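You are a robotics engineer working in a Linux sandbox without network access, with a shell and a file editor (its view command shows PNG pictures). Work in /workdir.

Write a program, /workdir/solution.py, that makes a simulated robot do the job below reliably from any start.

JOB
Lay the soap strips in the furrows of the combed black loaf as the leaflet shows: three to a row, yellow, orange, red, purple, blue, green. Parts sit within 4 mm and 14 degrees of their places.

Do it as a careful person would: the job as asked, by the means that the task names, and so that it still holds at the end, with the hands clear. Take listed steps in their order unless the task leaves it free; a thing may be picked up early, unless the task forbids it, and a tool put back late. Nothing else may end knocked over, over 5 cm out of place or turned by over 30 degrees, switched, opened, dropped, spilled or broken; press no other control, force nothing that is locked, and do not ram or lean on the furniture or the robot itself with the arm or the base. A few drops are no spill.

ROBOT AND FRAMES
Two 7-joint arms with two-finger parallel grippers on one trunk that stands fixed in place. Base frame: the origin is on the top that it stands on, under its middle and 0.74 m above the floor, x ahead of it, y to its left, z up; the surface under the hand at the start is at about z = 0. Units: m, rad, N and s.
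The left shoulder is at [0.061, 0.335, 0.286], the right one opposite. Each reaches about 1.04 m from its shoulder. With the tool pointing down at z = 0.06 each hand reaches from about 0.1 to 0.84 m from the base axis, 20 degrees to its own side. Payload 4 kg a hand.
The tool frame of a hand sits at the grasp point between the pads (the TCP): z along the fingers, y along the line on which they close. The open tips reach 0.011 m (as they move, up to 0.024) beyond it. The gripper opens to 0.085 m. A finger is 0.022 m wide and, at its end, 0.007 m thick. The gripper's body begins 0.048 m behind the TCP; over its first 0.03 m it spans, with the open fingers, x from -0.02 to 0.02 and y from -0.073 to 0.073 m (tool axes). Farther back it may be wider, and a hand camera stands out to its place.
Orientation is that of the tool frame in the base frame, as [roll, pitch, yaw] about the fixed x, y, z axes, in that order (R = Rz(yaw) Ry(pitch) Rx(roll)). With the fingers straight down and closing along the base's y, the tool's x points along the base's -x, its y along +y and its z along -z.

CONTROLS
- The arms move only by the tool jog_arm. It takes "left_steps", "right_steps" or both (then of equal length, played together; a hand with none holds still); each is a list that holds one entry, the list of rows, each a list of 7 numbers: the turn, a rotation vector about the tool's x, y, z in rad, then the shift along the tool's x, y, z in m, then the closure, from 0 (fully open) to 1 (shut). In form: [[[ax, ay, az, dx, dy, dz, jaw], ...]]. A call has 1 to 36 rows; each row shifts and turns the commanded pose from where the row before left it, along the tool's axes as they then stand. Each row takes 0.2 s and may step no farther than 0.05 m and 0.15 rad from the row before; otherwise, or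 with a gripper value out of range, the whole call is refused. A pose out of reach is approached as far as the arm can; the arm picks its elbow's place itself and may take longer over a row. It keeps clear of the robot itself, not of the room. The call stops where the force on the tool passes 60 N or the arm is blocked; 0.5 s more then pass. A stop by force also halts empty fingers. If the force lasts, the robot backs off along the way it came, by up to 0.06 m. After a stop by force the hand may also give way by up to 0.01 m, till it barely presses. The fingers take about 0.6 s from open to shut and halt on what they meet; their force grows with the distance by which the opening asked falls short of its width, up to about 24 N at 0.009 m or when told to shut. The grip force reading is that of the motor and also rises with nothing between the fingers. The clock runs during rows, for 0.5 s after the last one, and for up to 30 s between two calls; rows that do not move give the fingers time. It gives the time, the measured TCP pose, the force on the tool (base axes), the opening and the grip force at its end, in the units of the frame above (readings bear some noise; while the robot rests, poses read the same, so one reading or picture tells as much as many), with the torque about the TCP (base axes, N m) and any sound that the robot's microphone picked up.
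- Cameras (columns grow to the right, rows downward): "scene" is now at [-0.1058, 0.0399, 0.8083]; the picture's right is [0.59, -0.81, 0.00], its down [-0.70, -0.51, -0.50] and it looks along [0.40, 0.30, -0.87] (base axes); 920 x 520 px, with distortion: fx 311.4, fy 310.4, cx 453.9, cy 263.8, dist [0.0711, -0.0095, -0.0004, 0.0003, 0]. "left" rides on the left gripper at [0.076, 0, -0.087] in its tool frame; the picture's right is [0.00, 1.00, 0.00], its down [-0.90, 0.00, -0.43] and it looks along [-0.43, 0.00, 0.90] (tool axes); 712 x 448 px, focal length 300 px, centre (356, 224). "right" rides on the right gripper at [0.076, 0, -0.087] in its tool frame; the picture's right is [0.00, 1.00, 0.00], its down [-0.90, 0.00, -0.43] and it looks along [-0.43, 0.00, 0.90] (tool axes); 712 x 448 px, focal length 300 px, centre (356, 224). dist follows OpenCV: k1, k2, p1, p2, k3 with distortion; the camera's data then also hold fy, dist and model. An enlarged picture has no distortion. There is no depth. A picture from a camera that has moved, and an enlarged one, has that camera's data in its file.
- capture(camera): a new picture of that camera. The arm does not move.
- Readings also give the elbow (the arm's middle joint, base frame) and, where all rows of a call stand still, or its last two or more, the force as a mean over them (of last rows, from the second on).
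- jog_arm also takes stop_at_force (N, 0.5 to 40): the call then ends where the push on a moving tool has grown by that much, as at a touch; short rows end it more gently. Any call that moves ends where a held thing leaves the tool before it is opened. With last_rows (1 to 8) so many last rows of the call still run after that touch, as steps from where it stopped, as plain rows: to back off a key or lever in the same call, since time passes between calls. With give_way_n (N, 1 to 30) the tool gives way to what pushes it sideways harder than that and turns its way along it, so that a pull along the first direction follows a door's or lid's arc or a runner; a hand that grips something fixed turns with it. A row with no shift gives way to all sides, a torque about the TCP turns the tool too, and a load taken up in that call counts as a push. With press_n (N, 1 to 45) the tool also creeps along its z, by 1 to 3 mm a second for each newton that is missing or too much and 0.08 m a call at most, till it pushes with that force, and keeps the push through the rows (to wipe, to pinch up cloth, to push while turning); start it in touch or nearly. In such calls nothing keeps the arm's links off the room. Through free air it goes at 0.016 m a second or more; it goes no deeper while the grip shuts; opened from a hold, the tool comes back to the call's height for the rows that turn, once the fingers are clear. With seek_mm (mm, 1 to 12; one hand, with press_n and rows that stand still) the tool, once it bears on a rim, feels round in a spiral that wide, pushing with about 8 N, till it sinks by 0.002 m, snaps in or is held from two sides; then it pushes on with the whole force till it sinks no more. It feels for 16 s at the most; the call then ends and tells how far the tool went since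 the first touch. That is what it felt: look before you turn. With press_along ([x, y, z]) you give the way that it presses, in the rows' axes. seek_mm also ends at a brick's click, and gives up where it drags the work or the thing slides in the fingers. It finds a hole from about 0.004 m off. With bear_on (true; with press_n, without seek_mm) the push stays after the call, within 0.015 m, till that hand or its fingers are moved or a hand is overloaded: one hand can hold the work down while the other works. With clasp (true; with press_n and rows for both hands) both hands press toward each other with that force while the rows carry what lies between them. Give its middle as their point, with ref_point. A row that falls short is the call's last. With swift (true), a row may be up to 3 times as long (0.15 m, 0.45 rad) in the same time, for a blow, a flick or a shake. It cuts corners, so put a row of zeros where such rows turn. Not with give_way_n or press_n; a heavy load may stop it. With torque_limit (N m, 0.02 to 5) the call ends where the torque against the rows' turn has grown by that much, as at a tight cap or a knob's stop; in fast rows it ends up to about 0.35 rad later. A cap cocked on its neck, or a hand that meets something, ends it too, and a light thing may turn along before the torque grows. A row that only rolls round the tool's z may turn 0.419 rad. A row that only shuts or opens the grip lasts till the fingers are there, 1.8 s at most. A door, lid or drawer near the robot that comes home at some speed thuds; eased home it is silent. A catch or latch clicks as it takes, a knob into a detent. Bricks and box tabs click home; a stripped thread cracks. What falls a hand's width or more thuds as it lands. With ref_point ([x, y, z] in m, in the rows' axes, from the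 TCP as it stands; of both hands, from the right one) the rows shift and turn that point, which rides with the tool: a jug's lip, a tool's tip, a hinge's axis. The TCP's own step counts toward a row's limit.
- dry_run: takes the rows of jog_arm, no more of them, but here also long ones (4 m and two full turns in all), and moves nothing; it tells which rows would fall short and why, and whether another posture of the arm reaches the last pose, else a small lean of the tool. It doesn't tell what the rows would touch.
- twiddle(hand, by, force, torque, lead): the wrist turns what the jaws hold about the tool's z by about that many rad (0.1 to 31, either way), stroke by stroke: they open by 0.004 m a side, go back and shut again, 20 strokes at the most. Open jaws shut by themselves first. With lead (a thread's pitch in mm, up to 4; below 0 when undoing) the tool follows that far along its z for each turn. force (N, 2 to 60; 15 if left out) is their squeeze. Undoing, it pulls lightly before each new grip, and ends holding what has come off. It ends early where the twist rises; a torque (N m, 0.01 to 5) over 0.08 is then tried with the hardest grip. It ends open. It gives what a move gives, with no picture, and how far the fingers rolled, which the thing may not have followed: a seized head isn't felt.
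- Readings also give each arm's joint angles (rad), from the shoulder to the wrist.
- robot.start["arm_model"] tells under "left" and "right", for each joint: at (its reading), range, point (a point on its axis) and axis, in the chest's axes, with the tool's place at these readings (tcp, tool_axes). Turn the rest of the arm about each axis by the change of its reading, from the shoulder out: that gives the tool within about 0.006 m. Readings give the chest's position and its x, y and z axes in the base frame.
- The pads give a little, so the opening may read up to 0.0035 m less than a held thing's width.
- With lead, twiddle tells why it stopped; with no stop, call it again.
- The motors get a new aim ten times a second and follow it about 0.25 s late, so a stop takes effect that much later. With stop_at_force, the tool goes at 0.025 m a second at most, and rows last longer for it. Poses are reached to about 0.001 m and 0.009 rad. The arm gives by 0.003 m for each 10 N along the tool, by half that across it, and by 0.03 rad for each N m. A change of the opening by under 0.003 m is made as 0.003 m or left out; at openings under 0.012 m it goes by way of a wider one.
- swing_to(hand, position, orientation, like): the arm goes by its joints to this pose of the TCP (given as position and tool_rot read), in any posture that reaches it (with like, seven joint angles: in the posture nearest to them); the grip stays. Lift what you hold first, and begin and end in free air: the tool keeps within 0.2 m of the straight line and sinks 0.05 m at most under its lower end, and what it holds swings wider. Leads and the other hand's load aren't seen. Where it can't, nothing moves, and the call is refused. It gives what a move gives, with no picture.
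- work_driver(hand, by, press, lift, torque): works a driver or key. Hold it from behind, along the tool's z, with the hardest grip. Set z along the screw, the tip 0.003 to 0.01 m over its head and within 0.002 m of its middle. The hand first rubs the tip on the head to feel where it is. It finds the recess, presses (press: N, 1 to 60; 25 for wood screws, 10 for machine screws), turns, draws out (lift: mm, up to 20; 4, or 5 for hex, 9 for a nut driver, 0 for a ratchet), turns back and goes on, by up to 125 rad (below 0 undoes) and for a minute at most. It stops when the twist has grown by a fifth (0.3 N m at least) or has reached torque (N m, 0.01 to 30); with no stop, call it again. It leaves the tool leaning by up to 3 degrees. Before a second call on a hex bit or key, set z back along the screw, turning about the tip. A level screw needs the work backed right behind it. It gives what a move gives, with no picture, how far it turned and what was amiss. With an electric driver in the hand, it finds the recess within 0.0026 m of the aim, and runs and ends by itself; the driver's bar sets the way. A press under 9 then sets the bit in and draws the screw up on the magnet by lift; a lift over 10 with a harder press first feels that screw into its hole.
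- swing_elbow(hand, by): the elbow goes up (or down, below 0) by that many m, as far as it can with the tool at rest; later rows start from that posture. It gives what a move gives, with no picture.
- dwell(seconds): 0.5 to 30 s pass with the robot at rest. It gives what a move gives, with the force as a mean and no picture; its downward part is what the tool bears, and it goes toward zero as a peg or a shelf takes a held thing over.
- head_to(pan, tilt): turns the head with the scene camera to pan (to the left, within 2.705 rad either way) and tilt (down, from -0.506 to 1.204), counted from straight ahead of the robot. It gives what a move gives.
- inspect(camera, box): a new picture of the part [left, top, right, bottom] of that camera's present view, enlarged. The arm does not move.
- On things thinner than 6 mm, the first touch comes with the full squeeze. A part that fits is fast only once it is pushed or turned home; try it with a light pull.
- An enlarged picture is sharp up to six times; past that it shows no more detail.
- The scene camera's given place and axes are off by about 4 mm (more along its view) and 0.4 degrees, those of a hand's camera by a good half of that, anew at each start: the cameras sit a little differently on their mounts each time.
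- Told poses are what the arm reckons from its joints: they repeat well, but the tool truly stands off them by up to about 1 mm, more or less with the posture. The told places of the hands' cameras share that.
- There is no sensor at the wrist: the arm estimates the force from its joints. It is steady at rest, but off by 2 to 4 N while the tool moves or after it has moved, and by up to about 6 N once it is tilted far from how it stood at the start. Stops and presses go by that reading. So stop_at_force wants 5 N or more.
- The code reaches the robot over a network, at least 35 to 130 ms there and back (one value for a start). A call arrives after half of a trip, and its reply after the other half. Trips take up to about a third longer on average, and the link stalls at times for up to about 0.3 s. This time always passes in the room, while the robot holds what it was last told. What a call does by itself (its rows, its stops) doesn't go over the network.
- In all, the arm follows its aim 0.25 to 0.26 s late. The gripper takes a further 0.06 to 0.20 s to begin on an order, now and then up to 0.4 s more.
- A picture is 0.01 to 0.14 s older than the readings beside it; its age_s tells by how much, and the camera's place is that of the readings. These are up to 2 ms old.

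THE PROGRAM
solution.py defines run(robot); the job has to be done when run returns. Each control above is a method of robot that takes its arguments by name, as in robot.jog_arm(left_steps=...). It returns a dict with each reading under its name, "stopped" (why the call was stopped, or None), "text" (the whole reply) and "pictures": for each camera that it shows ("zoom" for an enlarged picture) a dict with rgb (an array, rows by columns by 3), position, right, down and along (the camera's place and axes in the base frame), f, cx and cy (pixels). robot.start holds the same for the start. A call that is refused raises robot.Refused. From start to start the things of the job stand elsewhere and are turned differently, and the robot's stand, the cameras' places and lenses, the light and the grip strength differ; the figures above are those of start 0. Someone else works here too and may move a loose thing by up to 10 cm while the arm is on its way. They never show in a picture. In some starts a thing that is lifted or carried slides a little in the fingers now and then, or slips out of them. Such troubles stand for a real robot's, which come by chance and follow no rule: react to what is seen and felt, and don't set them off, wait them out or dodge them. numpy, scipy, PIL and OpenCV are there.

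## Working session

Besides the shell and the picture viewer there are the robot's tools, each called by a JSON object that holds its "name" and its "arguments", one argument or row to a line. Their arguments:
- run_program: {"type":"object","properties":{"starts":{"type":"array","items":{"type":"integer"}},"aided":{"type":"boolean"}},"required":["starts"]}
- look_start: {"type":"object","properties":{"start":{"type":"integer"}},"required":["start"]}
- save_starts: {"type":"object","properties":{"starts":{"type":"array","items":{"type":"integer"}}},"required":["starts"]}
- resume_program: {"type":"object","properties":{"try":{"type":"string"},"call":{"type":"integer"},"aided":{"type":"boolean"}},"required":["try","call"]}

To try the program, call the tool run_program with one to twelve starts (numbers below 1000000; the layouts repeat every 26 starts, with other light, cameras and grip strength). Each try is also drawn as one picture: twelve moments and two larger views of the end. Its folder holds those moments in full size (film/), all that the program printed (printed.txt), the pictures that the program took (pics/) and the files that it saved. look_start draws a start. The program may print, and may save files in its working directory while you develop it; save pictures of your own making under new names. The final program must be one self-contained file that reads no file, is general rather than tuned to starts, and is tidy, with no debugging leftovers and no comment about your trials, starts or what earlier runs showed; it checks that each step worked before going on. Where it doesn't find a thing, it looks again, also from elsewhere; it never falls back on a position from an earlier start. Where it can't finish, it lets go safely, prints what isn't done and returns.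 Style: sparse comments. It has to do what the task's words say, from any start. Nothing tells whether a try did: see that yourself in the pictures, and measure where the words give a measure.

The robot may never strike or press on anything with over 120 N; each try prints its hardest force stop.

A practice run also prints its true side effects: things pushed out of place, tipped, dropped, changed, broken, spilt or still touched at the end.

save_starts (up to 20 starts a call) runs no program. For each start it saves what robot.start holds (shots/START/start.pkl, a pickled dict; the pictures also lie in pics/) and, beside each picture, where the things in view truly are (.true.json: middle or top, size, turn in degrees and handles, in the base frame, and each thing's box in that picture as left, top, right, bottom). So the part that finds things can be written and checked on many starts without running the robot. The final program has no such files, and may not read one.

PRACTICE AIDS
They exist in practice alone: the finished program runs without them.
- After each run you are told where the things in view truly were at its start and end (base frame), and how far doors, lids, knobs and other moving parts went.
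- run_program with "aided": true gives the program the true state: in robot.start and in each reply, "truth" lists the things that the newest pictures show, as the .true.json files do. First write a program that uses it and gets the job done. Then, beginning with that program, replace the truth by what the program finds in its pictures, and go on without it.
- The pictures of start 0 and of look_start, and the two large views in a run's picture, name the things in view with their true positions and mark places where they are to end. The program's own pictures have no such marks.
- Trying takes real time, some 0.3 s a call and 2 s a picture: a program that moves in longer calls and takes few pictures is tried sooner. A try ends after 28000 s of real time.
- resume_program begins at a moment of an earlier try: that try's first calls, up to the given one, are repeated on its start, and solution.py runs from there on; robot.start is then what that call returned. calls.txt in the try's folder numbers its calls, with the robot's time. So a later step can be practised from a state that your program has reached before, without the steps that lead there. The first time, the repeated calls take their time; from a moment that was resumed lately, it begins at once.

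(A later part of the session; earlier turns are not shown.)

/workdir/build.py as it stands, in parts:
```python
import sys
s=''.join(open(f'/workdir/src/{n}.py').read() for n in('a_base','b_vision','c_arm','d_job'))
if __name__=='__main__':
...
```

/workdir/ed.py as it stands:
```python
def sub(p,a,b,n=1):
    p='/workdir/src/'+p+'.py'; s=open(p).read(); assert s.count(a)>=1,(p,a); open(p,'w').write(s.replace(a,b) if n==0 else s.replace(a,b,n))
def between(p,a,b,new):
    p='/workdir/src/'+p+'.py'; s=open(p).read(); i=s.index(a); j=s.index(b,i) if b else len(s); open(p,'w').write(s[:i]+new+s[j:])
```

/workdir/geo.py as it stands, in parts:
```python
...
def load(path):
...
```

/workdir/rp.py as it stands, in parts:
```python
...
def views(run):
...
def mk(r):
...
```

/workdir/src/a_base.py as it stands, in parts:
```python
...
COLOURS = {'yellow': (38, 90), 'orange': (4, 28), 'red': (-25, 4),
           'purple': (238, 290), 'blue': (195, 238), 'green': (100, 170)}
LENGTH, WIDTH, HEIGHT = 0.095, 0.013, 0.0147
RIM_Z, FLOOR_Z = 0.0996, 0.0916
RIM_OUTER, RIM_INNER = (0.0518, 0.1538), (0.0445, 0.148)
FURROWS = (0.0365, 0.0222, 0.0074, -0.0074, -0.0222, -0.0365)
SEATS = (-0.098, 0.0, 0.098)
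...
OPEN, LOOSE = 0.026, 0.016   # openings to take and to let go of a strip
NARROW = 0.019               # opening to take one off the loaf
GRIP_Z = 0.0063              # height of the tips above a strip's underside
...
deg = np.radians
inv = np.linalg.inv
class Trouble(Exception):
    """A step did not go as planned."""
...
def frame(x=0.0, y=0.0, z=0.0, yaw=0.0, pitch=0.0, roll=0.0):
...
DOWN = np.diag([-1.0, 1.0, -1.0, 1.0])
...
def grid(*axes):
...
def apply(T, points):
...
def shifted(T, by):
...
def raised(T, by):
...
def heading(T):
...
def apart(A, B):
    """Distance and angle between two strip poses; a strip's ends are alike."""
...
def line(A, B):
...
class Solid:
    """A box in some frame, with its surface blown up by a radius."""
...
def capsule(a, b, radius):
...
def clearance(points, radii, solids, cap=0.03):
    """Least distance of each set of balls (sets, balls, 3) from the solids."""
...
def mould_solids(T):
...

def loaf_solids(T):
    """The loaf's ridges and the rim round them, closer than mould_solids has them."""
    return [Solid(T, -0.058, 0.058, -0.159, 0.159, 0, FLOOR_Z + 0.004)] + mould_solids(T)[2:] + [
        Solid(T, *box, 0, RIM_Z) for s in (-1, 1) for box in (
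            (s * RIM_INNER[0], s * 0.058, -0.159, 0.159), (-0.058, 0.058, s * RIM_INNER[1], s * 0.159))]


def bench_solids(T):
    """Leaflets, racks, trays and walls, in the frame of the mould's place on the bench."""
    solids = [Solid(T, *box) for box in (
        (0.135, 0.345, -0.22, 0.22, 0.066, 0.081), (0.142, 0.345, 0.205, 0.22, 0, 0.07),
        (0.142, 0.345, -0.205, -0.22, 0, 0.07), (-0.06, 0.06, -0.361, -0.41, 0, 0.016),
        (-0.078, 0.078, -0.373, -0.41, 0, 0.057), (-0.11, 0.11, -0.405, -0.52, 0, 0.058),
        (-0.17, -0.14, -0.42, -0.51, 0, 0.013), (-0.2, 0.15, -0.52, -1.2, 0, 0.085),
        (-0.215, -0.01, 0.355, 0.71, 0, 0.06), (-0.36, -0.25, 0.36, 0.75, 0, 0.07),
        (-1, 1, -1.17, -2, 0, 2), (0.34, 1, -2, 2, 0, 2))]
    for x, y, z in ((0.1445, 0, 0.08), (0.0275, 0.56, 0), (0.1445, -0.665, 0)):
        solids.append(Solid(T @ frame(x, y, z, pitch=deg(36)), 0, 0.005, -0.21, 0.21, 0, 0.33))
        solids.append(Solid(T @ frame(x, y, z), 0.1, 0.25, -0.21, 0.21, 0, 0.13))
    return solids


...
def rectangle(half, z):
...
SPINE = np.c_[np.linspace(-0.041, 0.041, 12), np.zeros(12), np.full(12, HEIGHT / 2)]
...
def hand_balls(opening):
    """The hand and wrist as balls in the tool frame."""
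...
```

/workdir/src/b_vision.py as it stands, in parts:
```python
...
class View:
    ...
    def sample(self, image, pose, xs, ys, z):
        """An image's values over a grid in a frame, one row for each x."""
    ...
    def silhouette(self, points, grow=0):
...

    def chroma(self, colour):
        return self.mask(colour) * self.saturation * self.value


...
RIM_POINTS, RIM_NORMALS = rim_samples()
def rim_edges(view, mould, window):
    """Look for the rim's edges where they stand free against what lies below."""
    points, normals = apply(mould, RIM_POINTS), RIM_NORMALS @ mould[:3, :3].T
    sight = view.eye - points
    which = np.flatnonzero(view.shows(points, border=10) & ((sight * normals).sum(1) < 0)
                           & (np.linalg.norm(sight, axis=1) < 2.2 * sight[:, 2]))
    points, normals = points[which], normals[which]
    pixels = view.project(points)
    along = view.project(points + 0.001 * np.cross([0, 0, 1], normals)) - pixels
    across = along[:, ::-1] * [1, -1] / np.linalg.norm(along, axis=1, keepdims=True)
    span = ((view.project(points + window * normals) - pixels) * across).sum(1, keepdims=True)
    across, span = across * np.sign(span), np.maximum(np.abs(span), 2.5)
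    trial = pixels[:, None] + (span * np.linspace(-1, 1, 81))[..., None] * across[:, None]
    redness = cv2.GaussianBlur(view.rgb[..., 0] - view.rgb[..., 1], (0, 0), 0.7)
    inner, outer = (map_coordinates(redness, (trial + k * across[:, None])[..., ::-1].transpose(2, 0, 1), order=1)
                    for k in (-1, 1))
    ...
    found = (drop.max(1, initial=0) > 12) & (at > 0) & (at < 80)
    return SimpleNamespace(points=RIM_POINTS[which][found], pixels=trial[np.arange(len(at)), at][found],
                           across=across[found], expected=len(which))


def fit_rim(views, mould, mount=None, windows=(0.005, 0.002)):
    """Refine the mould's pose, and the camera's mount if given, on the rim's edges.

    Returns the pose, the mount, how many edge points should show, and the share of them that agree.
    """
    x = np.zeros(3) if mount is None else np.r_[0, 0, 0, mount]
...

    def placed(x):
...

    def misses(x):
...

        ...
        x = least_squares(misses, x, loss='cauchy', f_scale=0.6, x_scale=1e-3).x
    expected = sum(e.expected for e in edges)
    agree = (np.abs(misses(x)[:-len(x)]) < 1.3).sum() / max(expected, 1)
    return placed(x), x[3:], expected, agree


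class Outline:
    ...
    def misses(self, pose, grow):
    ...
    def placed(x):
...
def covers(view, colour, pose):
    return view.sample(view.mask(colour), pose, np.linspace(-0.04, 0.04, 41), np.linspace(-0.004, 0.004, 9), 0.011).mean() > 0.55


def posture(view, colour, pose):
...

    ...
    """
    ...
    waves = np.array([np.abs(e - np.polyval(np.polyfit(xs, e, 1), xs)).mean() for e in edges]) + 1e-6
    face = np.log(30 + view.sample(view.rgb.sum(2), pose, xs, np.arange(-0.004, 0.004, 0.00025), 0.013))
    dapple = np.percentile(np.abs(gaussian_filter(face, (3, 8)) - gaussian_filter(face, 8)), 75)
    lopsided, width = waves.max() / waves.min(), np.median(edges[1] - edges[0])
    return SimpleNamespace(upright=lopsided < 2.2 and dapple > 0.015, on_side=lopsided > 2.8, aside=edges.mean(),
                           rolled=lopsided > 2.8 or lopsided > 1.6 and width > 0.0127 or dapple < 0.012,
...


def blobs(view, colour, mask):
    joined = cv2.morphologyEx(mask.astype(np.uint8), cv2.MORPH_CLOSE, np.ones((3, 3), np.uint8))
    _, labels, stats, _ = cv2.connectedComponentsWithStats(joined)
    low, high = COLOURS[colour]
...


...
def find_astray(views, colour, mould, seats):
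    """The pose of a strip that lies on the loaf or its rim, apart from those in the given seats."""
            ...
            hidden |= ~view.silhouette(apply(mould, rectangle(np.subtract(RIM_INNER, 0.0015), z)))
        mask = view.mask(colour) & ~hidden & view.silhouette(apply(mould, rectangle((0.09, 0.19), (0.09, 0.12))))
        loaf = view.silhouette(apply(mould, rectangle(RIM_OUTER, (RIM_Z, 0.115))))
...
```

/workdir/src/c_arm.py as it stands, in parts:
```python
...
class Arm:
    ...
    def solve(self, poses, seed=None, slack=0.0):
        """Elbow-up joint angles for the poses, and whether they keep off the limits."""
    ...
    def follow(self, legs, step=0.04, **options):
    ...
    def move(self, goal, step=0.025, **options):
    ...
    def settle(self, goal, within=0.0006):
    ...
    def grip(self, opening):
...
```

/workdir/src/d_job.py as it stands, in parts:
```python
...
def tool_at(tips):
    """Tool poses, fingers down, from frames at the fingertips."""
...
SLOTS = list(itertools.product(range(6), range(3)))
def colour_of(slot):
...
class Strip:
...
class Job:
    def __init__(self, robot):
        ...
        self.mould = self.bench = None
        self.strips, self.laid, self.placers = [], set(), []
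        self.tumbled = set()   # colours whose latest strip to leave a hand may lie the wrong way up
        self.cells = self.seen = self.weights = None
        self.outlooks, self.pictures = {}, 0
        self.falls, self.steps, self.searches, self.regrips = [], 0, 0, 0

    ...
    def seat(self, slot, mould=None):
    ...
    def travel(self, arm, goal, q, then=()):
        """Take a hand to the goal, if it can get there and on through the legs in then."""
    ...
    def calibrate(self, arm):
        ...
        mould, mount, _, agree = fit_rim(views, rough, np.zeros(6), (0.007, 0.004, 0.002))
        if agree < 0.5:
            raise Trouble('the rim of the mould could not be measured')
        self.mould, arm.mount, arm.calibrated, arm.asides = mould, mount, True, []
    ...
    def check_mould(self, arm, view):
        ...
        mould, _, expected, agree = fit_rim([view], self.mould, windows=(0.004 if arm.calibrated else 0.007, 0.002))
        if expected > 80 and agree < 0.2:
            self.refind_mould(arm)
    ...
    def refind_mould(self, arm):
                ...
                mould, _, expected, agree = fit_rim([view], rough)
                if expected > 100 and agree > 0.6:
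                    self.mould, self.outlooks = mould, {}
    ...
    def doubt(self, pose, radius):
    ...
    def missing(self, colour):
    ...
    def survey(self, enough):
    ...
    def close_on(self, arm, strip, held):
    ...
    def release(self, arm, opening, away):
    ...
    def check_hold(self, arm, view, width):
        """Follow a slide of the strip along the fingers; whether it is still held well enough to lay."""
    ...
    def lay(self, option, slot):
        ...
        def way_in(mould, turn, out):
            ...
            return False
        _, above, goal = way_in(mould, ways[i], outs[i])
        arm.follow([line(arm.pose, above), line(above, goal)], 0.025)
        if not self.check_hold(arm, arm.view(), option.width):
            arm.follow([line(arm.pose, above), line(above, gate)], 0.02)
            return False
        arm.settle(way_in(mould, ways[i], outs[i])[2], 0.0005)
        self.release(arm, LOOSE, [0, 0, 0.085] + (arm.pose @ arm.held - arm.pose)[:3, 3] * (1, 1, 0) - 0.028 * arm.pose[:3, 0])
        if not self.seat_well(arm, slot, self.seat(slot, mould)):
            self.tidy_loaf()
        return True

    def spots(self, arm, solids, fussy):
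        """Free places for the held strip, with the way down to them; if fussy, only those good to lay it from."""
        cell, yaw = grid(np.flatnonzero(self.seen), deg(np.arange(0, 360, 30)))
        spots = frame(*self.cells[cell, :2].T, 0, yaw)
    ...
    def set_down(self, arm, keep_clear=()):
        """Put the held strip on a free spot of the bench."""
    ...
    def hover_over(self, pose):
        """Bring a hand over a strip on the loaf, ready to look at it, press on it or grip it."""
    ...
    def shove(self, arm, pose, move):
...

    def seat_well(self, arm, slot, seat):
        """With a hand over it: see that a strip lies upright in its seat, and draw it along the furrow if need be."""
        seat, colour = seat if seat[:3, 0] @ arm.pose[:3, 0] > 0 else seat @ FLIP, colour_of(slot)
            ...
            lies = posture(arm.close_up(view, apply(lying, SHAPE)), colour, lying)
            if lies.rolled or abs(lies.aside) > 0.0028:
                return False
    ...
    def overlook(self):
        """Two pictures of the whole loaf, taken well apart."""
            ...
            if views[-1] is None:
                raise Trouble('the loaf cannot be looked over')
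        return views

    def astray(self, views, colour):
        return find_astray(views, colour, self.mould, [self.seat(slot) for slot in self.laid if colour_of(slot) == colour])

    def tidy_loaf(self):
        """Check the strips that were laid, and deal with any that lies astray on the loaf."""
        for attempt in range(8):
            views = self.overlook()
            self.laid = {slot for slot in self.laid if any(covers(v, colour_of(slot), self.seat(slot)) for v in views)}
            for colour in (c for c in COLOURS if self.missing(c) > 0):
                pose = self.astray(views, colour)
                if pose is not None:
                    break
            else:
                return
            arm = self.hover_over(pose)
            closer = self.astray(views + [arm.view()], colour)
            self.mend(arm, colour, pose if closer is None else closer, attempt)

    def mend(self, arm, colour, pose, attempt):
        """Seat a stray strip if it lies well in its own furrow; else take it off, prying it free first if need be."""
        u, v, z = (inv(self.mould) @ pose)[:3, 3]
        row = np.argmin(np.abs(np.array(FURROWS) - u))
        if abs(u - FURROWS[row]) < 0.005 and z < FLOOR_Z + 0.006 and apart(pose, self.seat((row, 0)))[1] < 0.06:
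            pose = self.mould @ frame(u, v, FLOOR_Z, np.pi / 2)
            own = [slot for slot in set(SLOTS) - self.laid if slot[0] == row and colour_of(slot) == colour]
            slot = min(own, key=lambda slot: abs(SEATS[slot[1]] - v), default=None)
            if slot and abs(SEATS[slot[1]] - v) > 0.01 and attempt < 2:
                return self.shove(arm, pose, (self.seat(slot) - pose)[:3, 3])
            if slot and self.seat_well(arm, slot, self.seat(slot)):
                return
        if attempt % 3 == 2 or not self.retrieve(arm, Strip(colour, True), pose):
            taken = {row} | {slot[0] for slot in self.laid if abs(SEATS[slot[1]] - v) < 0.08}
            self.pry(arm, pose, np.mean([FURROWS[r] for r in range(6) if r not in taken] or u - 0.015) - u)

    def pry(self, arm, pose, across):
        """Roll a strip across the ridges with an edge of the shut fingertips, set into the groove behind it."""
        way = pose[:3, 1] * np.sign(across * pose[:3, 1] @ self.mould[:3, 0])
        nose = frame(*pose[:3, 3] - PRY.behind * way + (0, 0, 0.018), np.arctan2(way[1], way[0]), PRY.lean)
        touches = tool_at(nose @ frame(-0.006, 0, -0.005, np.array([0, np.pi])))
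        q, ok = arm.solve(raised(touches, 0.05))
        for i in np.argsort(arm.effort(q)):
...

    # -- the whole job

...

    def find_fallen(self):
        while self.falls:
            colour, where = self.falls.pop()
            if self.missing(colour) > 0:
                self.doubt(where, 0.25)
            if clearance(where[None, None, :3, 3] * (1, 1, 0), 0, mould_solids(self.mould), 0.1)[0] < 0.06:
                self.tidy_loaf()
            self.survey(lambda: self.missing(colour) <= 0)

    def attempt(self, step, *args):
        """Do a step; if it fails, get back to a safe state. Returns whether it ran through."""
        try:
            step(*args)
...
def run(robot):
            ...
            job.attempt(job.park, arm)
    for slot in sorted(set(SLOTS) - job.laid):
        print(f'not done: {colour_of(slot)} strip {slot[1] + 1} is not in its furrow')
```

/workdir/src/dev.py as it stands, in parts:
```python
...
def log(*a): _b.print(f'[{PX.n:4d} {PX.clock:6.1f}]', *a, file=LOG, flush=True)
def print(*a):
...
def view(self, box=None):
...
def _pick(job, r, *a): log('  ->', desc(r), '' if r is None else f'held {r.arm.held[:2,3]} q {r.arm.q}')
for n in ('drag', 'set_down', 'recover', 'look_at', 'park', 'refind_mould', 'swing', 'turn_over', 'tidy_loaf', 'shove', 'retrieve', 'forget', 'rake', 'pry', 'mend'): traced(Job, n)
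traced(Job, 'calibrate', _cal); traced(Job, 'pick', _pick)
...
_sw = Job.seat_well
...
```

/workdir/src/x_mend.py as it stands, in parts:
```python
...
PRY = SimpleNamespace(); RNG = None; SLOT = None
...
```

View /workdir/t.png

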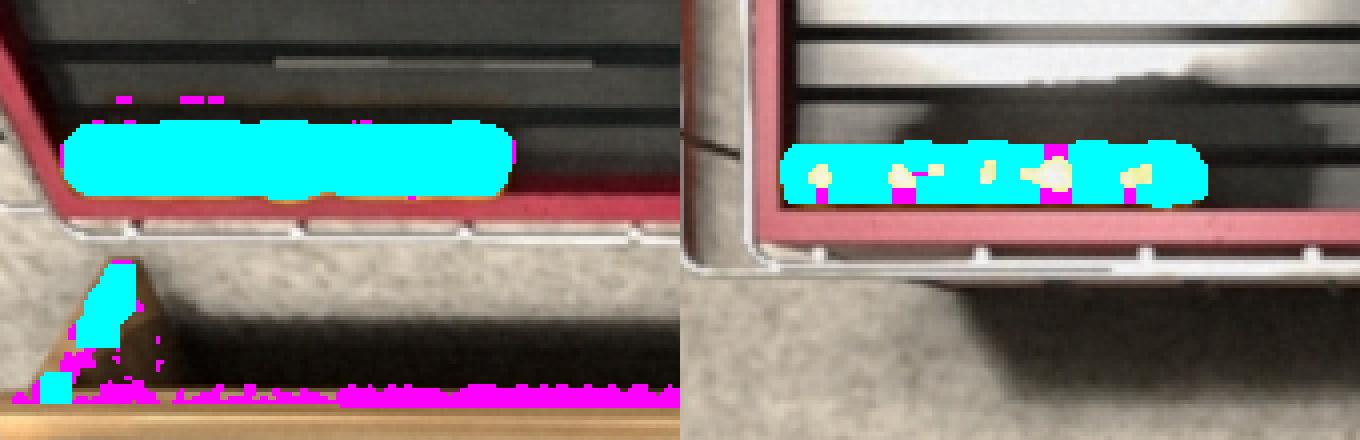

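```bash
cd /workdir && python - <<'E'
import pickle,collections
for f in('roll.pkl','loafz.pkl'):
    D=pickle.load(open(f,'rb')); print(f,len(D),type(D[0]))
    print({k:(v if not hasattr(v,'shape') and not isinstance(v,(list,set)) else type(v).__name__) for k,v in (D[0].items() if isinstance(D[0],dict) else enumerate(D[0]))})
E
ls *.py; ls runs | cut -c1-3 | sort | uniq -c | tr '\n' ' '
```

```text
roll.pkl 326 <class 'dict'>
{'n': 32, 'side': 'right', 'pose': 'ndarray', 'mount': 'ndarray', 'width': 0.0255, 'cast': 'ndarray', 'mould': 'ndarray', 'bench': 'ndarray', 'laid': {}, 'held': None, 'truth': 'list', 'box': 'list', 'strips': 'list', 'kind': 'hover', 'strip': 'ndarray', 'colour': 'orange', 'state': 0, 'file': '/workdir/runs/023_start0/pics/039_zoom.png', 'run': '023_start0'}
loafz.pkl 220 <class 'dict'>
{'n': 267, 'side': 'left', 'pose': 'ndarray', 'mount': 'ndarray', 'width': 0.0189, 'cast': 'ndarray', 'mould': 'ndarray', 'bench': 'ndarray', 'laid': 'set', 'held': None, 'truth': 'list', 'box': 'list', 'strips': 'list', 'kind': 'seat', 'slot': (5, 1), 'colour': 'red', 'seat': 'ndarray', 'M': 'ndarray', 'state': 98, 'lat': 'float64', 'tag': 'now', 'file': '/workdir/runs/027_start0/pics/308_zoom.png', 'run': '027_start0'}
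build.py
col.py
ed.py
geo.py
kin.py
lay.py
meas.py
mkseat.py
mont.py
mv.py
ov.py
pic.py
rep.py
rp.py
solution.py
t.py
t2.py
t3.py
t4.py
tp.py
truth.py
tv.py
      1 003       1 004       1 005       1 006       1 007       1 008       1 009       1 010       1 011       1 012       1 013       1 014       1 015       1 016       2 017       2 018       1 019       8 020       4 021       1 022       8 023       3 024       9 025       9 026       8 027       9 028 
```

```bash
cd /workdir && cat > tz.py <<'E'
from rp import *
import rp,collections
def label(r):
    T=[t for t in r['truth'] if t['name'].startswith(r['colour']) and np.linalg.norm(t['centre'][:2]-r['strip'][:2,3])<.012]
    return T[0]['tilt'] if len(T)==1 else None
def data():
    D=[r for r in pickle.load(open('roll.pkl','rb')) if r['kind']=='hover']
    for s in range(17,26):
        for r in views(f'028_start{s}'):
            if r.get('kind')=='posture':
                r['state']=label(r)
                if r['state'] is not None: D.append(r)
    return D
if __name__=='__main__':
    D=data(); pickle.dump(D,open('post.pkl','wb'))
    print(collections.Counter((r['state'],r['strip'][2,3]>.05) for r in D))
    tiles={0:[],180:[]}
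    for r in D:
        if r['state'] in(0,180) and r['colour']=='yellow':
            v=mk(r); xs, ys = np.arange(-0.052, 0.052, 0.00025), np.arange(-0.011, 0.011, 0.00025)
            tiles[r['state']].append(np.stack([v.sample(v.rgb[...,c],r['strip'],xs,ys,.01) for c in(2,1,0)],-1))
    print({k:len(v) for k,v in tiles.items()})
    rows=[np.hstack((t[::max(1,len(t)//16)]+[0*t[0]]*16)[:16]) for t in tiles.values()]
    cv2.imwrite('t.png',np.vstack(rows).astype(np.uint8))
E
python tz.py
```

```text
Counter({(90, np.False_): 68, (0, np.False_): 58, (0, np.True_): 35, (180, np.False_): 15, (101, np.True_): 5, (99, np.True_): 3, (179, np.False_): 2, (132, np.False_): 2, (43, np.True_): 2, (107, np.True_): 2, (91, np.True_): 2, (79, np.True_): 2, (78, np.True_): 2, (46, np.True_): 2, (90, np.True_): 2, (20, np.True_): 1, (21, np.True_): 1, (41, np.True_): 1, (53, np.True_): 1, (54, np.True_): 1, (89, np.True_): 1, (81, np.True_): 1, (86, np.True_): 1, (180, np.True_): 1, (96, np.True_): 1, (161, np.False_): 1, (100, np.True_): 1})
{0: 20, 180: 1}
```

View /workdir/t.png

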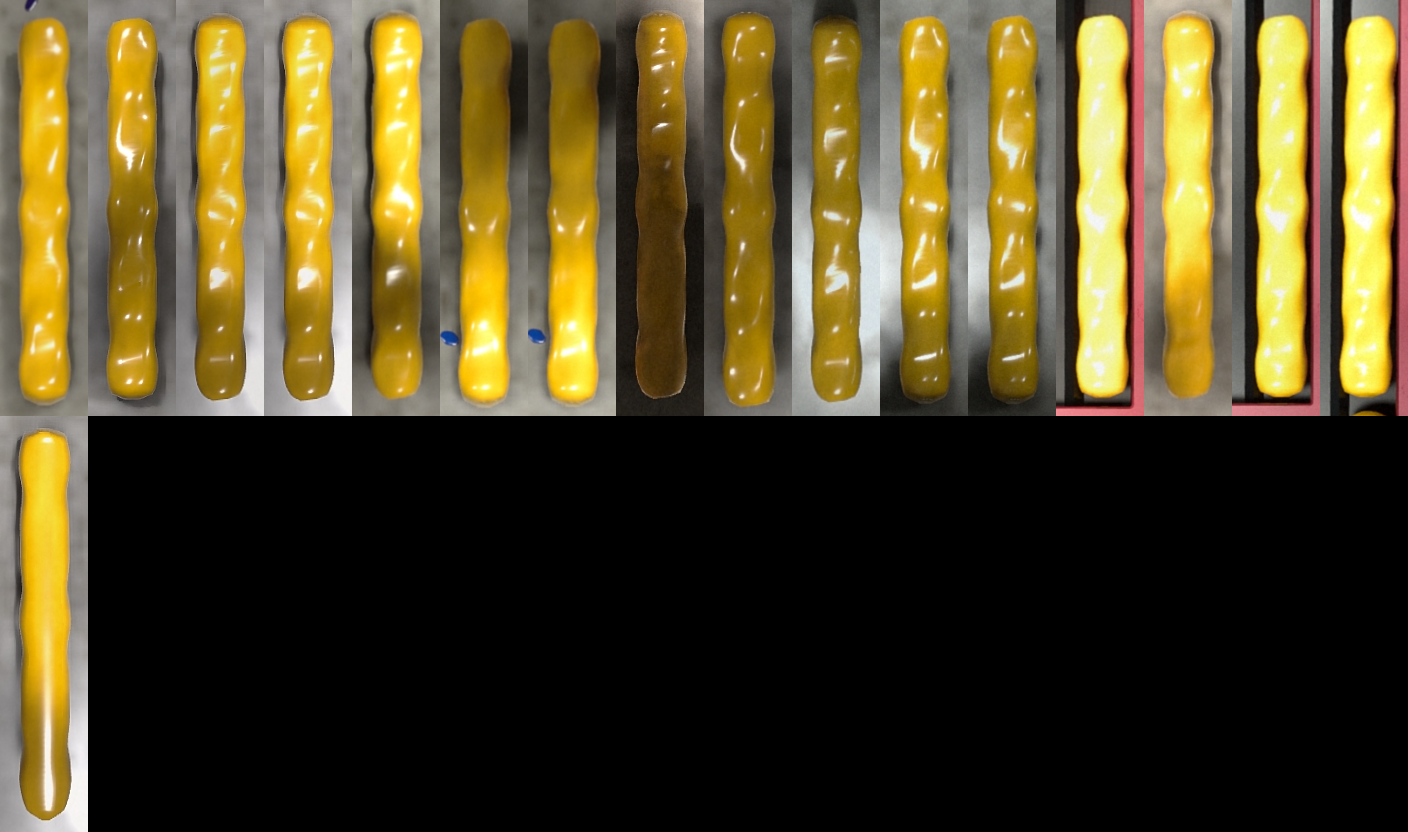

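```bash
cd /workdir && cat > tz2.py <<'E'
from rp import *
D=pickle.load(open('post.pkl','rb'))
def feats(view,colour,pose):
    xs, ys = np.arange(-0.04, 0.04, 0.00025), np.arange(-0.013, 0.013, 0.0001)
    chroma = view.sample(view.chroma(colour), pose, xs, ys, HEIGHT / 2)
    inside = chroma > 0.35 * median_filter(np.percentile(chroma[:, abs(ys) < 0.005], 75, axis=1), 21)[:, None]
    inside = cv2.morphologyEx(inside.astype(np.uint8), cv2.MORPH_OPEN, np.ones((5, 5)))
    edges = np.array([gaussian_filter(median_filter(ys[::s][inside[:, ::s].argmax(1)], 9), 3) for s in (1, -1)])
    waves = np.array([np.abs(e - np.polyval(np.polyfit(xs, e, 1), xs)).mean() for e in edges])
    w=edges[1]-edges[0]; ww=np.abs(gaussian_filter(w,4)-gaussian_filter(w,40)).mean()
    yy=np.arange(-0.004, 0.004, 0.00025)
    def dap(img,k,p=75):
        face = np.log(k + view.sample(img, pose, xs, yy, 0.013))
        return np.percentile(np.abs(gaussian_filter(face, (3, 8)) - gaussian_filter(face, 8)), p)*100
    ch=[dap(view.rgb[...,c],10) for c in range(3)]
    return [waves.min()*1e3,waves.mean()*1e3,ww*1e3,dap(view.rgb.sum(2),30),max(ch),np.mean(ch),dap(view.rgb.min(2),30),dap(view.rgb.min(2),30,60), dap(view.rgb.min(2),60)]
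F={0:[],180:[]};R={0:[],180:[]}
for r in D:
    k=0 if r['state']==0 else 180 if r['state']>170 else None
    if k is not None: F[k].append(feats(mk(r),r['colour'],r['strip'])); R[k].append((r['run'],r['n'],r['colour']))
np.set_printoptions(precision=2)
for k in F:
    A=np.array(F[k]); print(k,len(A)); print(np.percentile(A,[0,2,10,50,90,98,100],axis=0))
A=np.array(F[0]); 
for j in(2,5,6): print([(R[0][i],A[i,j].round(2)) for i in np.argsort(A[:,j])[:4]])
A=np.array(F[180]); 
for j in(2,5,6): print([(R[180][i],A[i,j].round(2)) for i in np.argsort(-A[:,j])[:4]])
E
python tz2.py
```

```text
0 93
[[ 0.14  0.17  0.28  0.88  3.3   1.15  2.84  1.89  1.73]
 [ 0.17  0.18  0.32  1.35  5.13  1.93  3.88  2.08  2.75]
 [ 0.17  0.19  0.33  2.27  7.95  4.02  6.36  4.11  4.78]
 [ 0.2   0.2   0.36  4.77 12.72  6.9   9.54  6.68  7.43]
 [ 0.22  0.22  0.4   7.72 19.29  9.86 14.12 10.92 10.56]
 [ 0.23  0.24  0.41  9.78 24.9  12.46 17.03 13.12 12.38]
 [ 0.25  0.29  0.43 11.2  26.11 13.47 19.2  15.67 13.97]]
180 18
[[0.   0.09 0.17 0.38 0.79 0.6  0.59 0.4  0.43]
 [0.05 0.12 0.22 0.39 0.81 0.6  0.6  0.4  0.44]
 [0.17 0.17 0.31 0.41 0.88 0.61 0.64 0.43 0.46]
 [0.18 0.18 0.32 0.53 1.14 0.71 0.86 0.56 0.64]
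 [0.21 0.22 0.39 0.93 1.94 1.29 1.46 1.07 1.1 ]
 [0.22 0.23 0.41 1.7  2.31 1.94 1.77 1.33 1.32]
 [0.22 0.23 0.41 2.11 2.46 2.26 1.88 1.4  1.38]]
[(('028_start23', 195, 'orange'), np.float64(0.28)), (('023_start7', 93, 'orange'), np.float64(0.31)), (('028_start23', 238, 'orange'), np.float64(0.32)), (('023_start4', 24, 'blue'), np.float64(0.32))]
[(('028_start20', 50, 'yellow'), np.float64(1.15)), (('028_start23', 43, 'yellow'), np.float64(1.88)), (('028_start23', 77, 'yellow'), np.float64(1.94)), (('028_start22', 65, 'yellow'), np.float64(2.11))]
[(('023_start8', 359, 'blue'), np.float64(2.84)), (('028_start20', 50, 'yellow'), np.float64(2.95)), (('023_start8', 159, 'yellow'), np.float64(4.05)), (('028_start23', 43, 'yellow'), np.float64(4.46))]
[(('023_start1', 420, 'purple'), np.float64(0.41)), (('023_start2', 335, 'purple'), np.float64(0.41)), (('023_start0', 319, 'purple'), np.float64(0.38)), (('023_start0', 258, 'purple'), np.float64(0.38))]
[(('028_start24', 216, 'blue'), np.float64(2.26)), (('023_start1', 274, 'red'), np.float64(1.3)), (('023_start1', 329, 'red'), np.float64(1.28)), (('023_start7', 317, 'blue'), np.float64(1.16))]
[(('028_start24', 216, 'blue'), np.float64(1.88)), (('023_start7', 317, 'blue'), np.float64(1.56)), (('023_start1', 274, 'red'), np.float64(1.41)), (('023_start1', 329, 'red'), np.float64(1.35))]
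```

```bash
cd /workdir && python - <<'E'
from ed import *
sub('b_vision',"""    return SimpleNamespace(points=RIM_POINTS[which][found], pixels=trial[np.arange(len(at)), at][found],
                           across=across[found], expected=len(which))""",
"""    return SimpleNamespace(points=RIM_POINTS[which][found], pixels=trial[np.arange(len(at)), at][found],
                           across=across[found], expected=which, found=which[found])""")
sub('b_vision',"""    Returns the pose, the mount, how many edge points should show, and the share of them that agree.
""","""    Returns the pose, the mount, and for the long sides and the ends: how many edge points should show,
    and the share of them that agree.
""")
sub('b_vision',"""    expected = sum(e.expected for e in edges)
    agree = (np.abs(misses(x)[:-len(x)]) < 1.3).sum() / max(expected, 1)
    return placed(x), x[3:], expected, agree
""","""    agreeing = np.concatenate([e.found for e in edges])[np.abs(misses(x)[:-len(x)]) < 1.3]
    expected, agree = (np.abs(RIM_NORMALS[i, :2]).sum(0) for i in (np.concatenate([e.expected for e in edges]), agreeing))
    return placed(x), x[3:], expected, agree / np.maximum(expected, 1)
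""")
E
cat > tm.py <<'E'
from rp import *
import rp
rng=np.random.default_rng(0); out=[]
for run in [f'025_start{s}' for s in range(9)]+[f'026_start{s}' for s in (8,9,10,12,14,15,16)]:
    try: V=[r for r in views(run) if r['box'] is None and r['bench'] is not None and r['n']>35]
    except Exception as e: print(run,e); continue
    for r in V[::3][:55]:
        v=mk(r); cal=bool(np.any(r['mount']))
        m,_,e,a=fit_rim([v],r['mould'],windows=(0.004 if cal else 0.007,0.002))
        d=np.abs(apply(m,rectangle((.04,.1),.1))-apply(r['mould'],rectangle((.04,.1),.1))).max()
        _,_,e2,a2=fit_rim([v],r['mould']@frame(0,rng.choice([-1,1])*rng.uniform(.015,.08)),windows=(0.004 if cal else 0.007,0.002))
        out.append((run,r['n'],cal,*e,*a,d,*e2,*a2,v.eye[2],len(r['laid'])))
pickle.dump(out,open('tm.pkl','wb'))
A=np.array([o[2:] for o in out],float); print(len(A))
for lo,hi in((5,15),(15,25),(25,40),(40,999)):
    k=(A[:,2]>=lo)&(A[:,2]<hi); k2=(A[:,7]>=lo)&(A[:,7]<hi)
    print('ends',lo,hi,k.sum(),np.percentile(A[k,4],[0,1,3,10,50]).round(2),'shifted',k2.sum(),np.percentile(A[k2,9],[50,90,97,100]).round(2))
for lo,hi in((5,30),(30,60),(60,100),(100,999)):
    k=(A[:,1]>=lo)&(A[:,1]<hi); print('long',lo,hi,k.sum(),np.percentile(A[k,3],[0,1,3,10,50]).round(2))
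for cal in(0,1):
    k=(A[:,0]==cal)&(A[:,1]>60)&(A[:,2]>20); print('shift',cal,k.sum(),np.percentile(A[k,5],[50,90,99,100])*1000)
print([ (o[0],o[1],o[4],round(o[6],2)) for o in out if o[4]>=15 and o[6]<.3])
E
time python tm.py
```

```text
681
ends 5 15 116 [0.   0.   0.   0.17 1.  ] shifted 105 [0.   0.22 0.4  0.86]
ends 15 25 18 [0.   0.09 0.28 0.86 1.  ] shifted 39 [0.   0.13 0.16 0.53]
ends 25 40 141 [0.67 0.77 0.84 0.97 1.  ] shifted 143 [0.03 0.1  0.21 0.61]
ends 40 999 64 [0.5  0.5  0.5  0.54 1.  ] shifted 44 [0.03 0.11 0.19 0.27]
long 5 30 92 [0.67 0.67 0.78 0.89 1.  ]
long 30 60 205 [0.56 0.64 0.67 0.85 1.  ]
long 60 100 82 [0.76 0.9  0.98 1.   1.  ]
long 100 999 38 [0.5  0.5  0.5  0.69 1.  ]
shift 0 17 [2.0465 3.5541 4.5225 4.534 ]
shift 1 45 [0.5315 1.2475 1.8797 1.9797]
[('025_start0', 368, np.float64(16.0), np.float64(0.0))]
real	0m26.462s
user	0m23.857s
sys	0m0.623s
```

```bash
cd /workdir && cp -r src src_bak_028 && python - <<'E'
from ed import *
# --- vision
sub('b_vision',"""    def chroma(self, colour):
""","""    def glazed(self, colour):
        \"\"\"The mask with the highlights inside it filled.\"\"\"
        mask, size = self.mask(colour), 1 + 2 * int(0.003 * self.focal[0] / (self.eye[2] - RIM_Z))
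        closed = cv2.morphologyEx(mask.astype(np.uint8), cv2.MORPH_CLOSE, np.ones((size, size))) > 0
        return mask | closed & (self.value > 150) & (self.saturation < 0.4)

    def chroma(self, colour):
""")
sub('b_vision',"""    return view.sample(view.mask(colour), pose, np.linspace(-0.04, 0.04, 41), np.linspace(-0.004, 0.004, 9), 0.011).mean() > 0.55""",
"""    band = view.sample(view.glazed(colour), pose, np.linspace(-0.04, 0.04, 41), np.linspace(-0.004, 0.004, 9), 0.011)
    return band.mean() > 0.55""")
sub('b_vision',"mask = view.mask(colour) & ~hidden & view.silhouette(apply(mould, rectangle((0.09, 0.19), (0.09, 0.12))))",
 "mask = view.glazed(colour) & ~hidden & view.silhouette(apply(mould, rectangle((0.09, 0.19), (0.09, 0.12))))")
sub('b_vision',"view.sample(view.rgb.sum(2), pose, xs, np.arange(-0.004, 0.004, 0.00025), 0.013)","view.sample(view.rgb.min(2), pose, xs, np.arange(-0.004, 0.004, 0.00025), 0.013)")
between('b_vision',"    return SimpleNamespace(upright=lopsided","\n\ndef blobs","""    rolled = lopsided > 2.8 or lopsided > 1.6 and width > 0.0127
    return SimpleNamespace(rolled=rolled, upright=not rolled and dapple > 0.023, on_side=lopsided > 2.8,
                           aside=edges.mean(), top=np.sign(waves[1] - waves[0] + 1e-9) * pose[:3, 1], raw=(width, lopsided, dapple))
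""")
# --- geometry
between('a_base',"def loaf_solids","def bench_solids",'''def loaf_solids(T):
    """The loaf, its ridges and the rim round them, closer than mould_solids has them."""
    ridges = [Solid(T, u - 0.002, u + 0.002, -0.15, 0.15, 0, FLOOR_Z + 0.004) for u in np.add(FURROWS[1:], FURROWS[:-1]) / 2]
    return [Solid(T, -0.058, 0.058, -0.159, 0.159, 0, FLOOR_Z)] + ridges + mould_solids(T)[2:] + [
        Solid(T, *box, 0, RIM_Z) for s in (-1, 1) for box in (
            (s * RIM_INNER[0], s * 0.058, -0.159, 0.159), (-0.058, 0.058, s * RIM_INNER[1], s * 0.159))]


''')
sub('a_base',"NARROW = 0.019 ","NARROW = 0.018 ")
# --- job
sub('d_job',"        if agree < 0.5:\n","        if agree.min() < 0.4:\n")
sub('d_job',"if expected > 80 and agree < 0.2:","if ((expected >= 25) & (agree < 0.3)).any():")
sub('d_job',"if expected > 100 and agree > 0.6:","if (expected > (50, 20)).all() and agree.min() > 0.45:")
sub('d_job',"""        self.strips, self.laid, self.placers = [], set(), []
""","""        self.strips, self.placers = [], []
        self.laid, self.askew = set(), set()   # seats that hold a strip; those of them where it could not be set right
        self.unsure = False    # whether something may lie astray on the loaf
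""")
sub('d_job',"self.falls, self.steps, self.searches, self.regrips = [], 0, 0, 0","self.falls, self.steps, self.searches, self.regrips, self.mends = [], 0, 0, 0, 0")
between('d_job',"        _, above, goal = way_in(mould, ways[i], outs[i])\n","    def spots(","""        _, above, goal = way_in(mould, ways[i], outs[i])
        self.unsure = True
        arm.follow([line(arm.pose, above), line(above, goal)], 0.025)
        blocked = arm.pose[2, 3] > goal[2, 3] + 0.0025
        if blocked or not self.check_hold(arm, arm.view(), option.width):
            arm.follow([line(arm.pose, above), line(above, gate)], 0.02)
            self.unsure = blocked
            return False
        arm.settle(way_in(mould, ways[i], outs[i])[2], 0.0005)
        self.release(arm, LOOSE, [0, 0, 0.085] + (arm.pose @ arm.held - arm.pose)[:3, 3] * (1, 1, 0) - 0.028 * arm.pose[:3, 0])
        self.unsure = not self.seat_well(arm, slot, self.seat(slot, mould))
        return True

""")
sub('d_job',"def seat_well(self, arm, slot, seat):","def seat_well(self, arm, slot, seat, fallen=False):")
sub('d_job',"if lies.rolled or abs(lies.aside) > 0.0028:","if lies.rolled or fallen and not lies.upright or abs(lies.aside) > 0.0028:")
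sub('d_job',"""                raise Trouble('the loaf cannot be looked over')
        return views
""","""                raise Trouble('the loaf cannot be looked over')
        mould = fit_rim(views, self.mould)[0]
        if np.abs(apply(mould, points[:, :3] * 0 + rectangle(RIM_INNER, 0)) - apply(self.mould, rectangle(RIM_INNER, 0))).max() > 0.002:
            self.mould = mould
        return views
""".replace("np.abs(apply(mould, points[:, :3] * 0 + rectangle(RIM_INNER, 0)) - apply(self.mould, rectangle(RIM_INNER, 0))).max()","np.abs(rectangle(RIM_INNER, 0) - apply(inv(mould) @ self.mould, rectangle(RIM_INNER, 0))).max()"))
between('d_job',"    def astray(self","    # -- the whole job",'''    def astray(self, views, colour):
        own = [slot for slot in SLOTS if colour_of(slot) == colour]
        pose = find_astray(views, colour, self.mould, [self.seat(slot) for slot in own if slot in self.laid])
        free = [self.seat(slot) for slot in own if slot not in self.laid]
        return next((seat for seat in free if all(covers(v, colour, seat) for v in views)), None) if pose is None else pose

    def tidy_loaf(self):
        """Check the strips that were laid, and deal with any that lies astray on the loaf."""
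        for attempt in itertools.count():
            views = self.overlook()
            self.laid = {slot for slot in self.laid if any(covers(v, colour_of(slot), self.seat(slot)) for v in views)}
            self.askew &= self.laid
            strays = ((colour, self.astray(views, colour)) for colour in COLOURS if self.missing(colour) > 0)
            colour, pose = next((stray for stray in strays if stray[1] is not None), (None, None))
            if colour is None or attempt > 6 or self.mends > 24:
                break
            self.mends += 1
            self.attempt(self.mend, views, colour, pose, attempt)
        if colour and (slot := self.own_seat(colour, pose)):
            self.laid.add(slot)
            self.askew.add(slot)
        self.unsure = False

    def own_seat(self, colour, pose):
        """The nearest free seat of a strip that lies in the furrow of its colour."""
        row, (u, v, z) = list(COLOURS).index(colour), (inv(self.mould) @ pose)[:3, 3]
        if abs(u - FURROWS[row]) < 0.005 and z < FLOOR_Z + 0.006 and apart(pose, self.seat((row, 0)))[1] < 0.06:
            return min((s for s in SLOTS if s[0] == row and s not in self.laid), key=lambda s: abs(SEATS[s[1]] - v), default=None)

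    def mend(self, views, colour, pose, attempt):
        """Seat a stray strip if it lies in its own furrow and can be made to lie well; else take it off."""
        arm = self.hover_over(pose)
        closer = self.astray(views + [arm.view()], colour)
        pose = pose if closer is None else closer
        u, v, z = (inv(self.mould) @ pose)[:3, 3]
        if min(abs(u - f) for f in FURROWS) < 0.005 and z < FLOOR_Z + 0.003 and apart(pose, self.seat((0, 0)))[1] < 0.06:
            pose = self.mould @ frame(u, v, FLOOR_Z, np.pi / 2)
        slot = self.own_seat(colour, pose)
        if slot and abs(SEATS[slot[1]] - v) > 0.01 and attempt < 2:
            return self.shove(arm, pose, (SEATS[slot[1]] - v) * self.mould[:3, 1])
        if slot and self.seat_well(arm, slot, self.seat(slot), fallen=True):
            return
        if slot and (attempt % 3 == 2 or slot[0] == 5):
            far = self.mould[:3, 0]
            return self.shove(arm, raised(shifted(pose, -0.007 * far), 0.0015), 0.009 * far)
        self.retrieve(arm, colour, pose)

    def retrieve(self, arm, colour, pose):
        """Take a strip off the loaf to the bench; the hand leans away from a strip that lies next to it."""
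        solids = loaf_solids(self.mould) + bench_solids(self.bench) + [
            capsule(*apply(self.seat(slot), SPINE[[0, -1]] * (1, 1, 1.1)), WIDTH / 2) for slot in self.laid]
        offset, short, roll = grid((0, -0.015, 0.015, -0.03, 0.03), (-0.001, 0.0002, 0.0015), deg((0, -12, 12, -PRY.roll, PRY.roll)))
        middles = frame(*apply(pose, np.c_[offset, 0 * offset, 0 * offset + HEIGHT / 2]).T, heading(arm.pose @ DOWN), roll=roll)
        goals = tool_at(middles @ frame(z=short))
        hovers = goals @ frame(z=-0.08)
        q, ok = arm.solve(hovers, arm.q)
        room = arm.room(goals, solids, NARROW)
        merit = room.clip(max=0.002) - 0.02 * abs(offset) - 0.4 * short - 0.002 * abs(roll)
        for i in np.argsort(-merit)[:12]:
            if ok[i] and room[i] > -0.012 and self.travel(arm, hovers[i], q[i], [line(hovers[i], goals[i])]):
                break
        else:
            raise Trouble(f'a {colour} strip on the loaf cannot be gripped')
        log('  PRY', PRY.roll, 'roll', np.degrees(roll[i]), 'short', short[i], 'offset', offset[i], 'room', room[i].round(4))
        arm.move(goals[i] @ frame(z=-0.012))
        arm.settle(goals[i] @ frame(z=-0.012))
        with suppress(Trouble):
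            arm.move(goals[i] @ frame(z=short[i]), 0.002, stop_at_force=6)
        log('    touch', (inv(goals[i] @ frame(z=short[i])) @ arm.pose)[:3, 3] * 1000)
        try:
            self.close_on(arm, Strip(colour, True), inv(arm.pose) @ middles[i] @ frame(-offset[i] * np.sign(pose[:3, 0] @ middles[i, :3, 0]), 0, -HEIGHT / 2))
        except Trouble:
            arm.grip(NARROW)
        log('    end', arm.width, arm.held is not None)
        arm.move(shifted(arm.pose, 0.08 * (hovers[i] - goals[i])[:3, 3] / 0.08), 0.015)
        if arm.held is not None:
            self.set_down(arm)

''')
between('d_job',"    def find_fallen(self):","    def attempt(","""    def find_fallen(self):
        for colour, where in self.falls:
            if self.missing(colour) > 0:
                self.doubt(where, 0.25)
            self.unsure |= clearance(where[None, None, :3, 3] * (1, 1, 0), 0, mould_solids(self.mould), 0.1)[0] < 0.06
        fallen, self.falls = [colour for colour, _ in self.falls], []
        for _ in range(3):
            if self.unsure:
                self.attempt(self.tidy_loaf)
        self.survey(lambda: all(self.missing(colour) <= 0 for colour in fallen))

""")
sub('d_job',"""    for slot in sorted(set(SLOTS) - job.laid):
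        print(f'not done: {colour_of(slot)} strip {slot[1] + 1} is not in its furrow')""",
"""    for slot in sorted(set(SLOTS) - job.laid | job.askew):
        fault = 'lies askew in' if slot in job.askew else 'is not in'
        print(f'not done: {colour_of(slot)} strip {slot[1] + 1} {fault} its furrow')""")
sub('dev',"def seat_well(self, arm, slot, seat):\n    r = _sw(self, arm, slot, seat)","def seat_well(self, arm, slot, seat, **k):\n    r = _sw(self, arm, slot, seat, **k)")
sub('dev',"'rake', 'pry', 'mend'","'rake', 'mend'")
E
grep -n "def fill" -A10 src/d_job.py
```

```text
894:    def fill(self, slot):
895-        self.searches = self.regrips = 0
896-        for _ in range(30):
897-            if slot in self.laid or self.searches > 1 or self.steps > 250:
898-                break
899-            self.steps += 1
900-            self.attempt(self.advance, slot)
901-
902-    def free_stuck(self):
903-        for _ in range(12):
904-            stuck = [s for s in self.strips if s.failures < 4 and not any(self.options(s))]
```

```bash
cd /workdir && python - <<'E'
from ed import *
between('a_base',"def loaf_solids","def bench_solids",'''def loaf_solids(T):
    """The loaf, its ridges and the rim round them, closer than mould_solids has them."""
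    r = 0.002
    boxes = [(-0.056, 0.056, -0.157, 0.157, 0, FLOOR_Z - r)]
    boxes += [(u, u, -0.15, 0.15, 0, FLOOR_Z + 0.004 - r) for u in np.add(FURROWS[1:], FURROWS[:-1]) / 2]
    for s in (-1, 1):
        boxes += [(s * (RIM_INNER[0] + r), s * 0.056, -0.157, 0.157, 0, RIM_Z - r),
                  (-0.056, 0.056, s * (RIM_INNER[1] + r), s * 0.157, 0, RIM_Z - r)]
    return [Solid(T, *box, r) for box in boxes] + mould_solids(T)[2:]


''')
sub('d_job',"room[i] > -0.012 and","room[i] > -0.002 and")
sub('d_job',"searches","setbacks",0)
sub('d_job',"""            self.unsure = blocked
""","""            self.unsure, self.setbacks = blocked, self.setbacks + blocked
""")
sub('d_job',"""        self.unsure = not self.seat_well(arm, slot, self.seat(slot, mould))
""","""        self.unsure = not self.seat_well(arm, slot, self.seat(slot, mould))
        if self.unsure:
            self.tumbled.add(colour_of(slot))
""")
E
cat > t5.py <<'E'
from rp import *
M=frame(.389,.081)
def room(poses,solids,opening):
    p,r=hand_balls(opening); return clearance(apply(poses,p),r,solids)
for R in (20,24,28):
  for row,nb in((0,[]),(1,[0]),(2,[1]),(4,[3]),(5,[4]),(3,[]),(2,[1,3])):
    pose=M@frame(FURROWS[row],0,FLOOR_Z,np.pi/2)
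    solids=loaf_solids(M)+bench_solids(M)+[capsule(*apply(M@frame(FURROWS[n],0,FLOOR_Z,np.pi/2), SPINE[[0, -1]] * (1, 1, 1.1)), WIDTH / 2) for n in nb]
    offset, short, roll = grid((0,), (-0.001, 0.0002, 0.0015), deg((0, -12, 12, -R, R)))
    middles = frame(*apply(pose, np.c_[offset, 0 * offset, 0 * offset + HEIGHT / 2]).T, np.pi/2, roll=roll)
    goals = tool_at(middles @ frame(z=short)); r=room(goals,solids,NARROW)
    merit = r.clip(max=0.002) - 0.02 * abs(offset) - 0.4 * short - 0.002 * abs(roll)
    print(R,row,nb,[(int(np.degrees(roll[i]).round()),float(short[i]),round(float(r[i]*1000),1)) for i in np.argsort(-merit)[:4]])
E
python t5.py
```

```text
20 0 [] [(-12, 0.0002, 1.7), (-12, 0.0015, 3.0), (-12, -0.001, 0.5), (0, 0.0015, 0.9)]
20 1 [0] [(20, -0.001, -0.3), (-20, -0.001, -0.4), (12, 0.0002, -0.5), (-20, 0.0015, -0.0)]
20 2 [1] [(-20, -0.001, -0.4), (20, -0.001, -0.4), (12, -0.001, -1.3), (-20, 0.0015, -0.1)]
20 4 [3] [(-20, -0.001, -0.3), (20, -0.001, -0.4), (-12, 0.0002, -0.5), (12, -0.001, -1.3)]
20 5 [4] [(0, 0.0002, -0.4), (20, -0.001, -0.3), (20, 0.0002, -0.0), (0, -0.001, -1.6)]
20 3 [] [(0, -0.001, 2.7), (0, 0.0002, 3.9), (-12, 0.0002, 2.0), (12, 0.0002, 2.0)]
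20 2 [1, 3] [(-20, -0.001, -0.4), (20, -0.001, -0.4), (12, -0.001, -1.3), (-20, 0.0015, -0.1)]
24 0 [] [(-12, 0.0002, 1.7), (-12, 0.0015, 3.0), (-12, -0.001, 0.5), (0, 0.0015, 0.9)]
24 1 [0] [(-24, -0.001, -0.2), (24, -0.001, -0.2), (12, 0.0002, -0.5), (-24, 0.0002, -0.1)]
24 2 [1] [(-24, -0.001, -0.2), (24, -0.001, -0.2), (-24, 0.0002, -0.1), (-24, 0.0015, 0.2)]
24 4 [3] [(-24, -0.001, -0.2), (24, -0.001, -0.2), (-12, 0.0002, -0.5), (24, 0.0002, -0.1)]
24 5 [4] [(0, 0.0002, -0.4), (-24, -0.001, -0.2), (24, -0.001, -0.2), (0, -0.001, -1.6)]
24 3 [] [(0, -0.001, 2.7), (0, 0.0002, 3.9), (-12, 0.0002, 2.0), (12, 0.0002, 2.0)]
24 2 [1, 3] [(-24, -0.001, -0.2), (24, -0.001, -0.2), (-24, 0.0002, -0.1), (12, -0.001, -1.3)]
28 0 [] [(-12, 0.0002, 1.7), (-12, 0.0015, 3.0), (-12, -0.001, 0.5), (0, 0.0015, 0.9)]
28 1 [0] [(12, 0.0002, -0.5), (-28, 0.0002, -0.2), (28, 0.0002, -0.2), (-28, 0.0015, 0.1)]
28 2 [1] [(28, 0.0002, -0.2), (-28, 0.0002, -0.2), (12, -0.001, -1.3), (-28, 0.0015, 0.1)]
28 4 [3] [(-12, 0.0002, -0.5), (-28, 0.0002, -0.2), (28, 0.0002, -0.2), (12, -0.001, -1.3)]
28 5 [4] [(0, 0.0002, -0.4), (0, -0.001, -1.6), (28, 0.0002, -0.2), (-28, 0.0002, -0.2)]
28 3 [] [(0, -0.001, 2.7), (0, 0.0002, 3.9), (-12, 0.0002, 2.0), (12, 0.0002, 2.0)]
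28 2 [1, 3] [(28, 0.0002, -0.2), (-28, 0.0002, -0.2), (12, -0.001, -1.3), (-28, -0.001, -1.3)]
```

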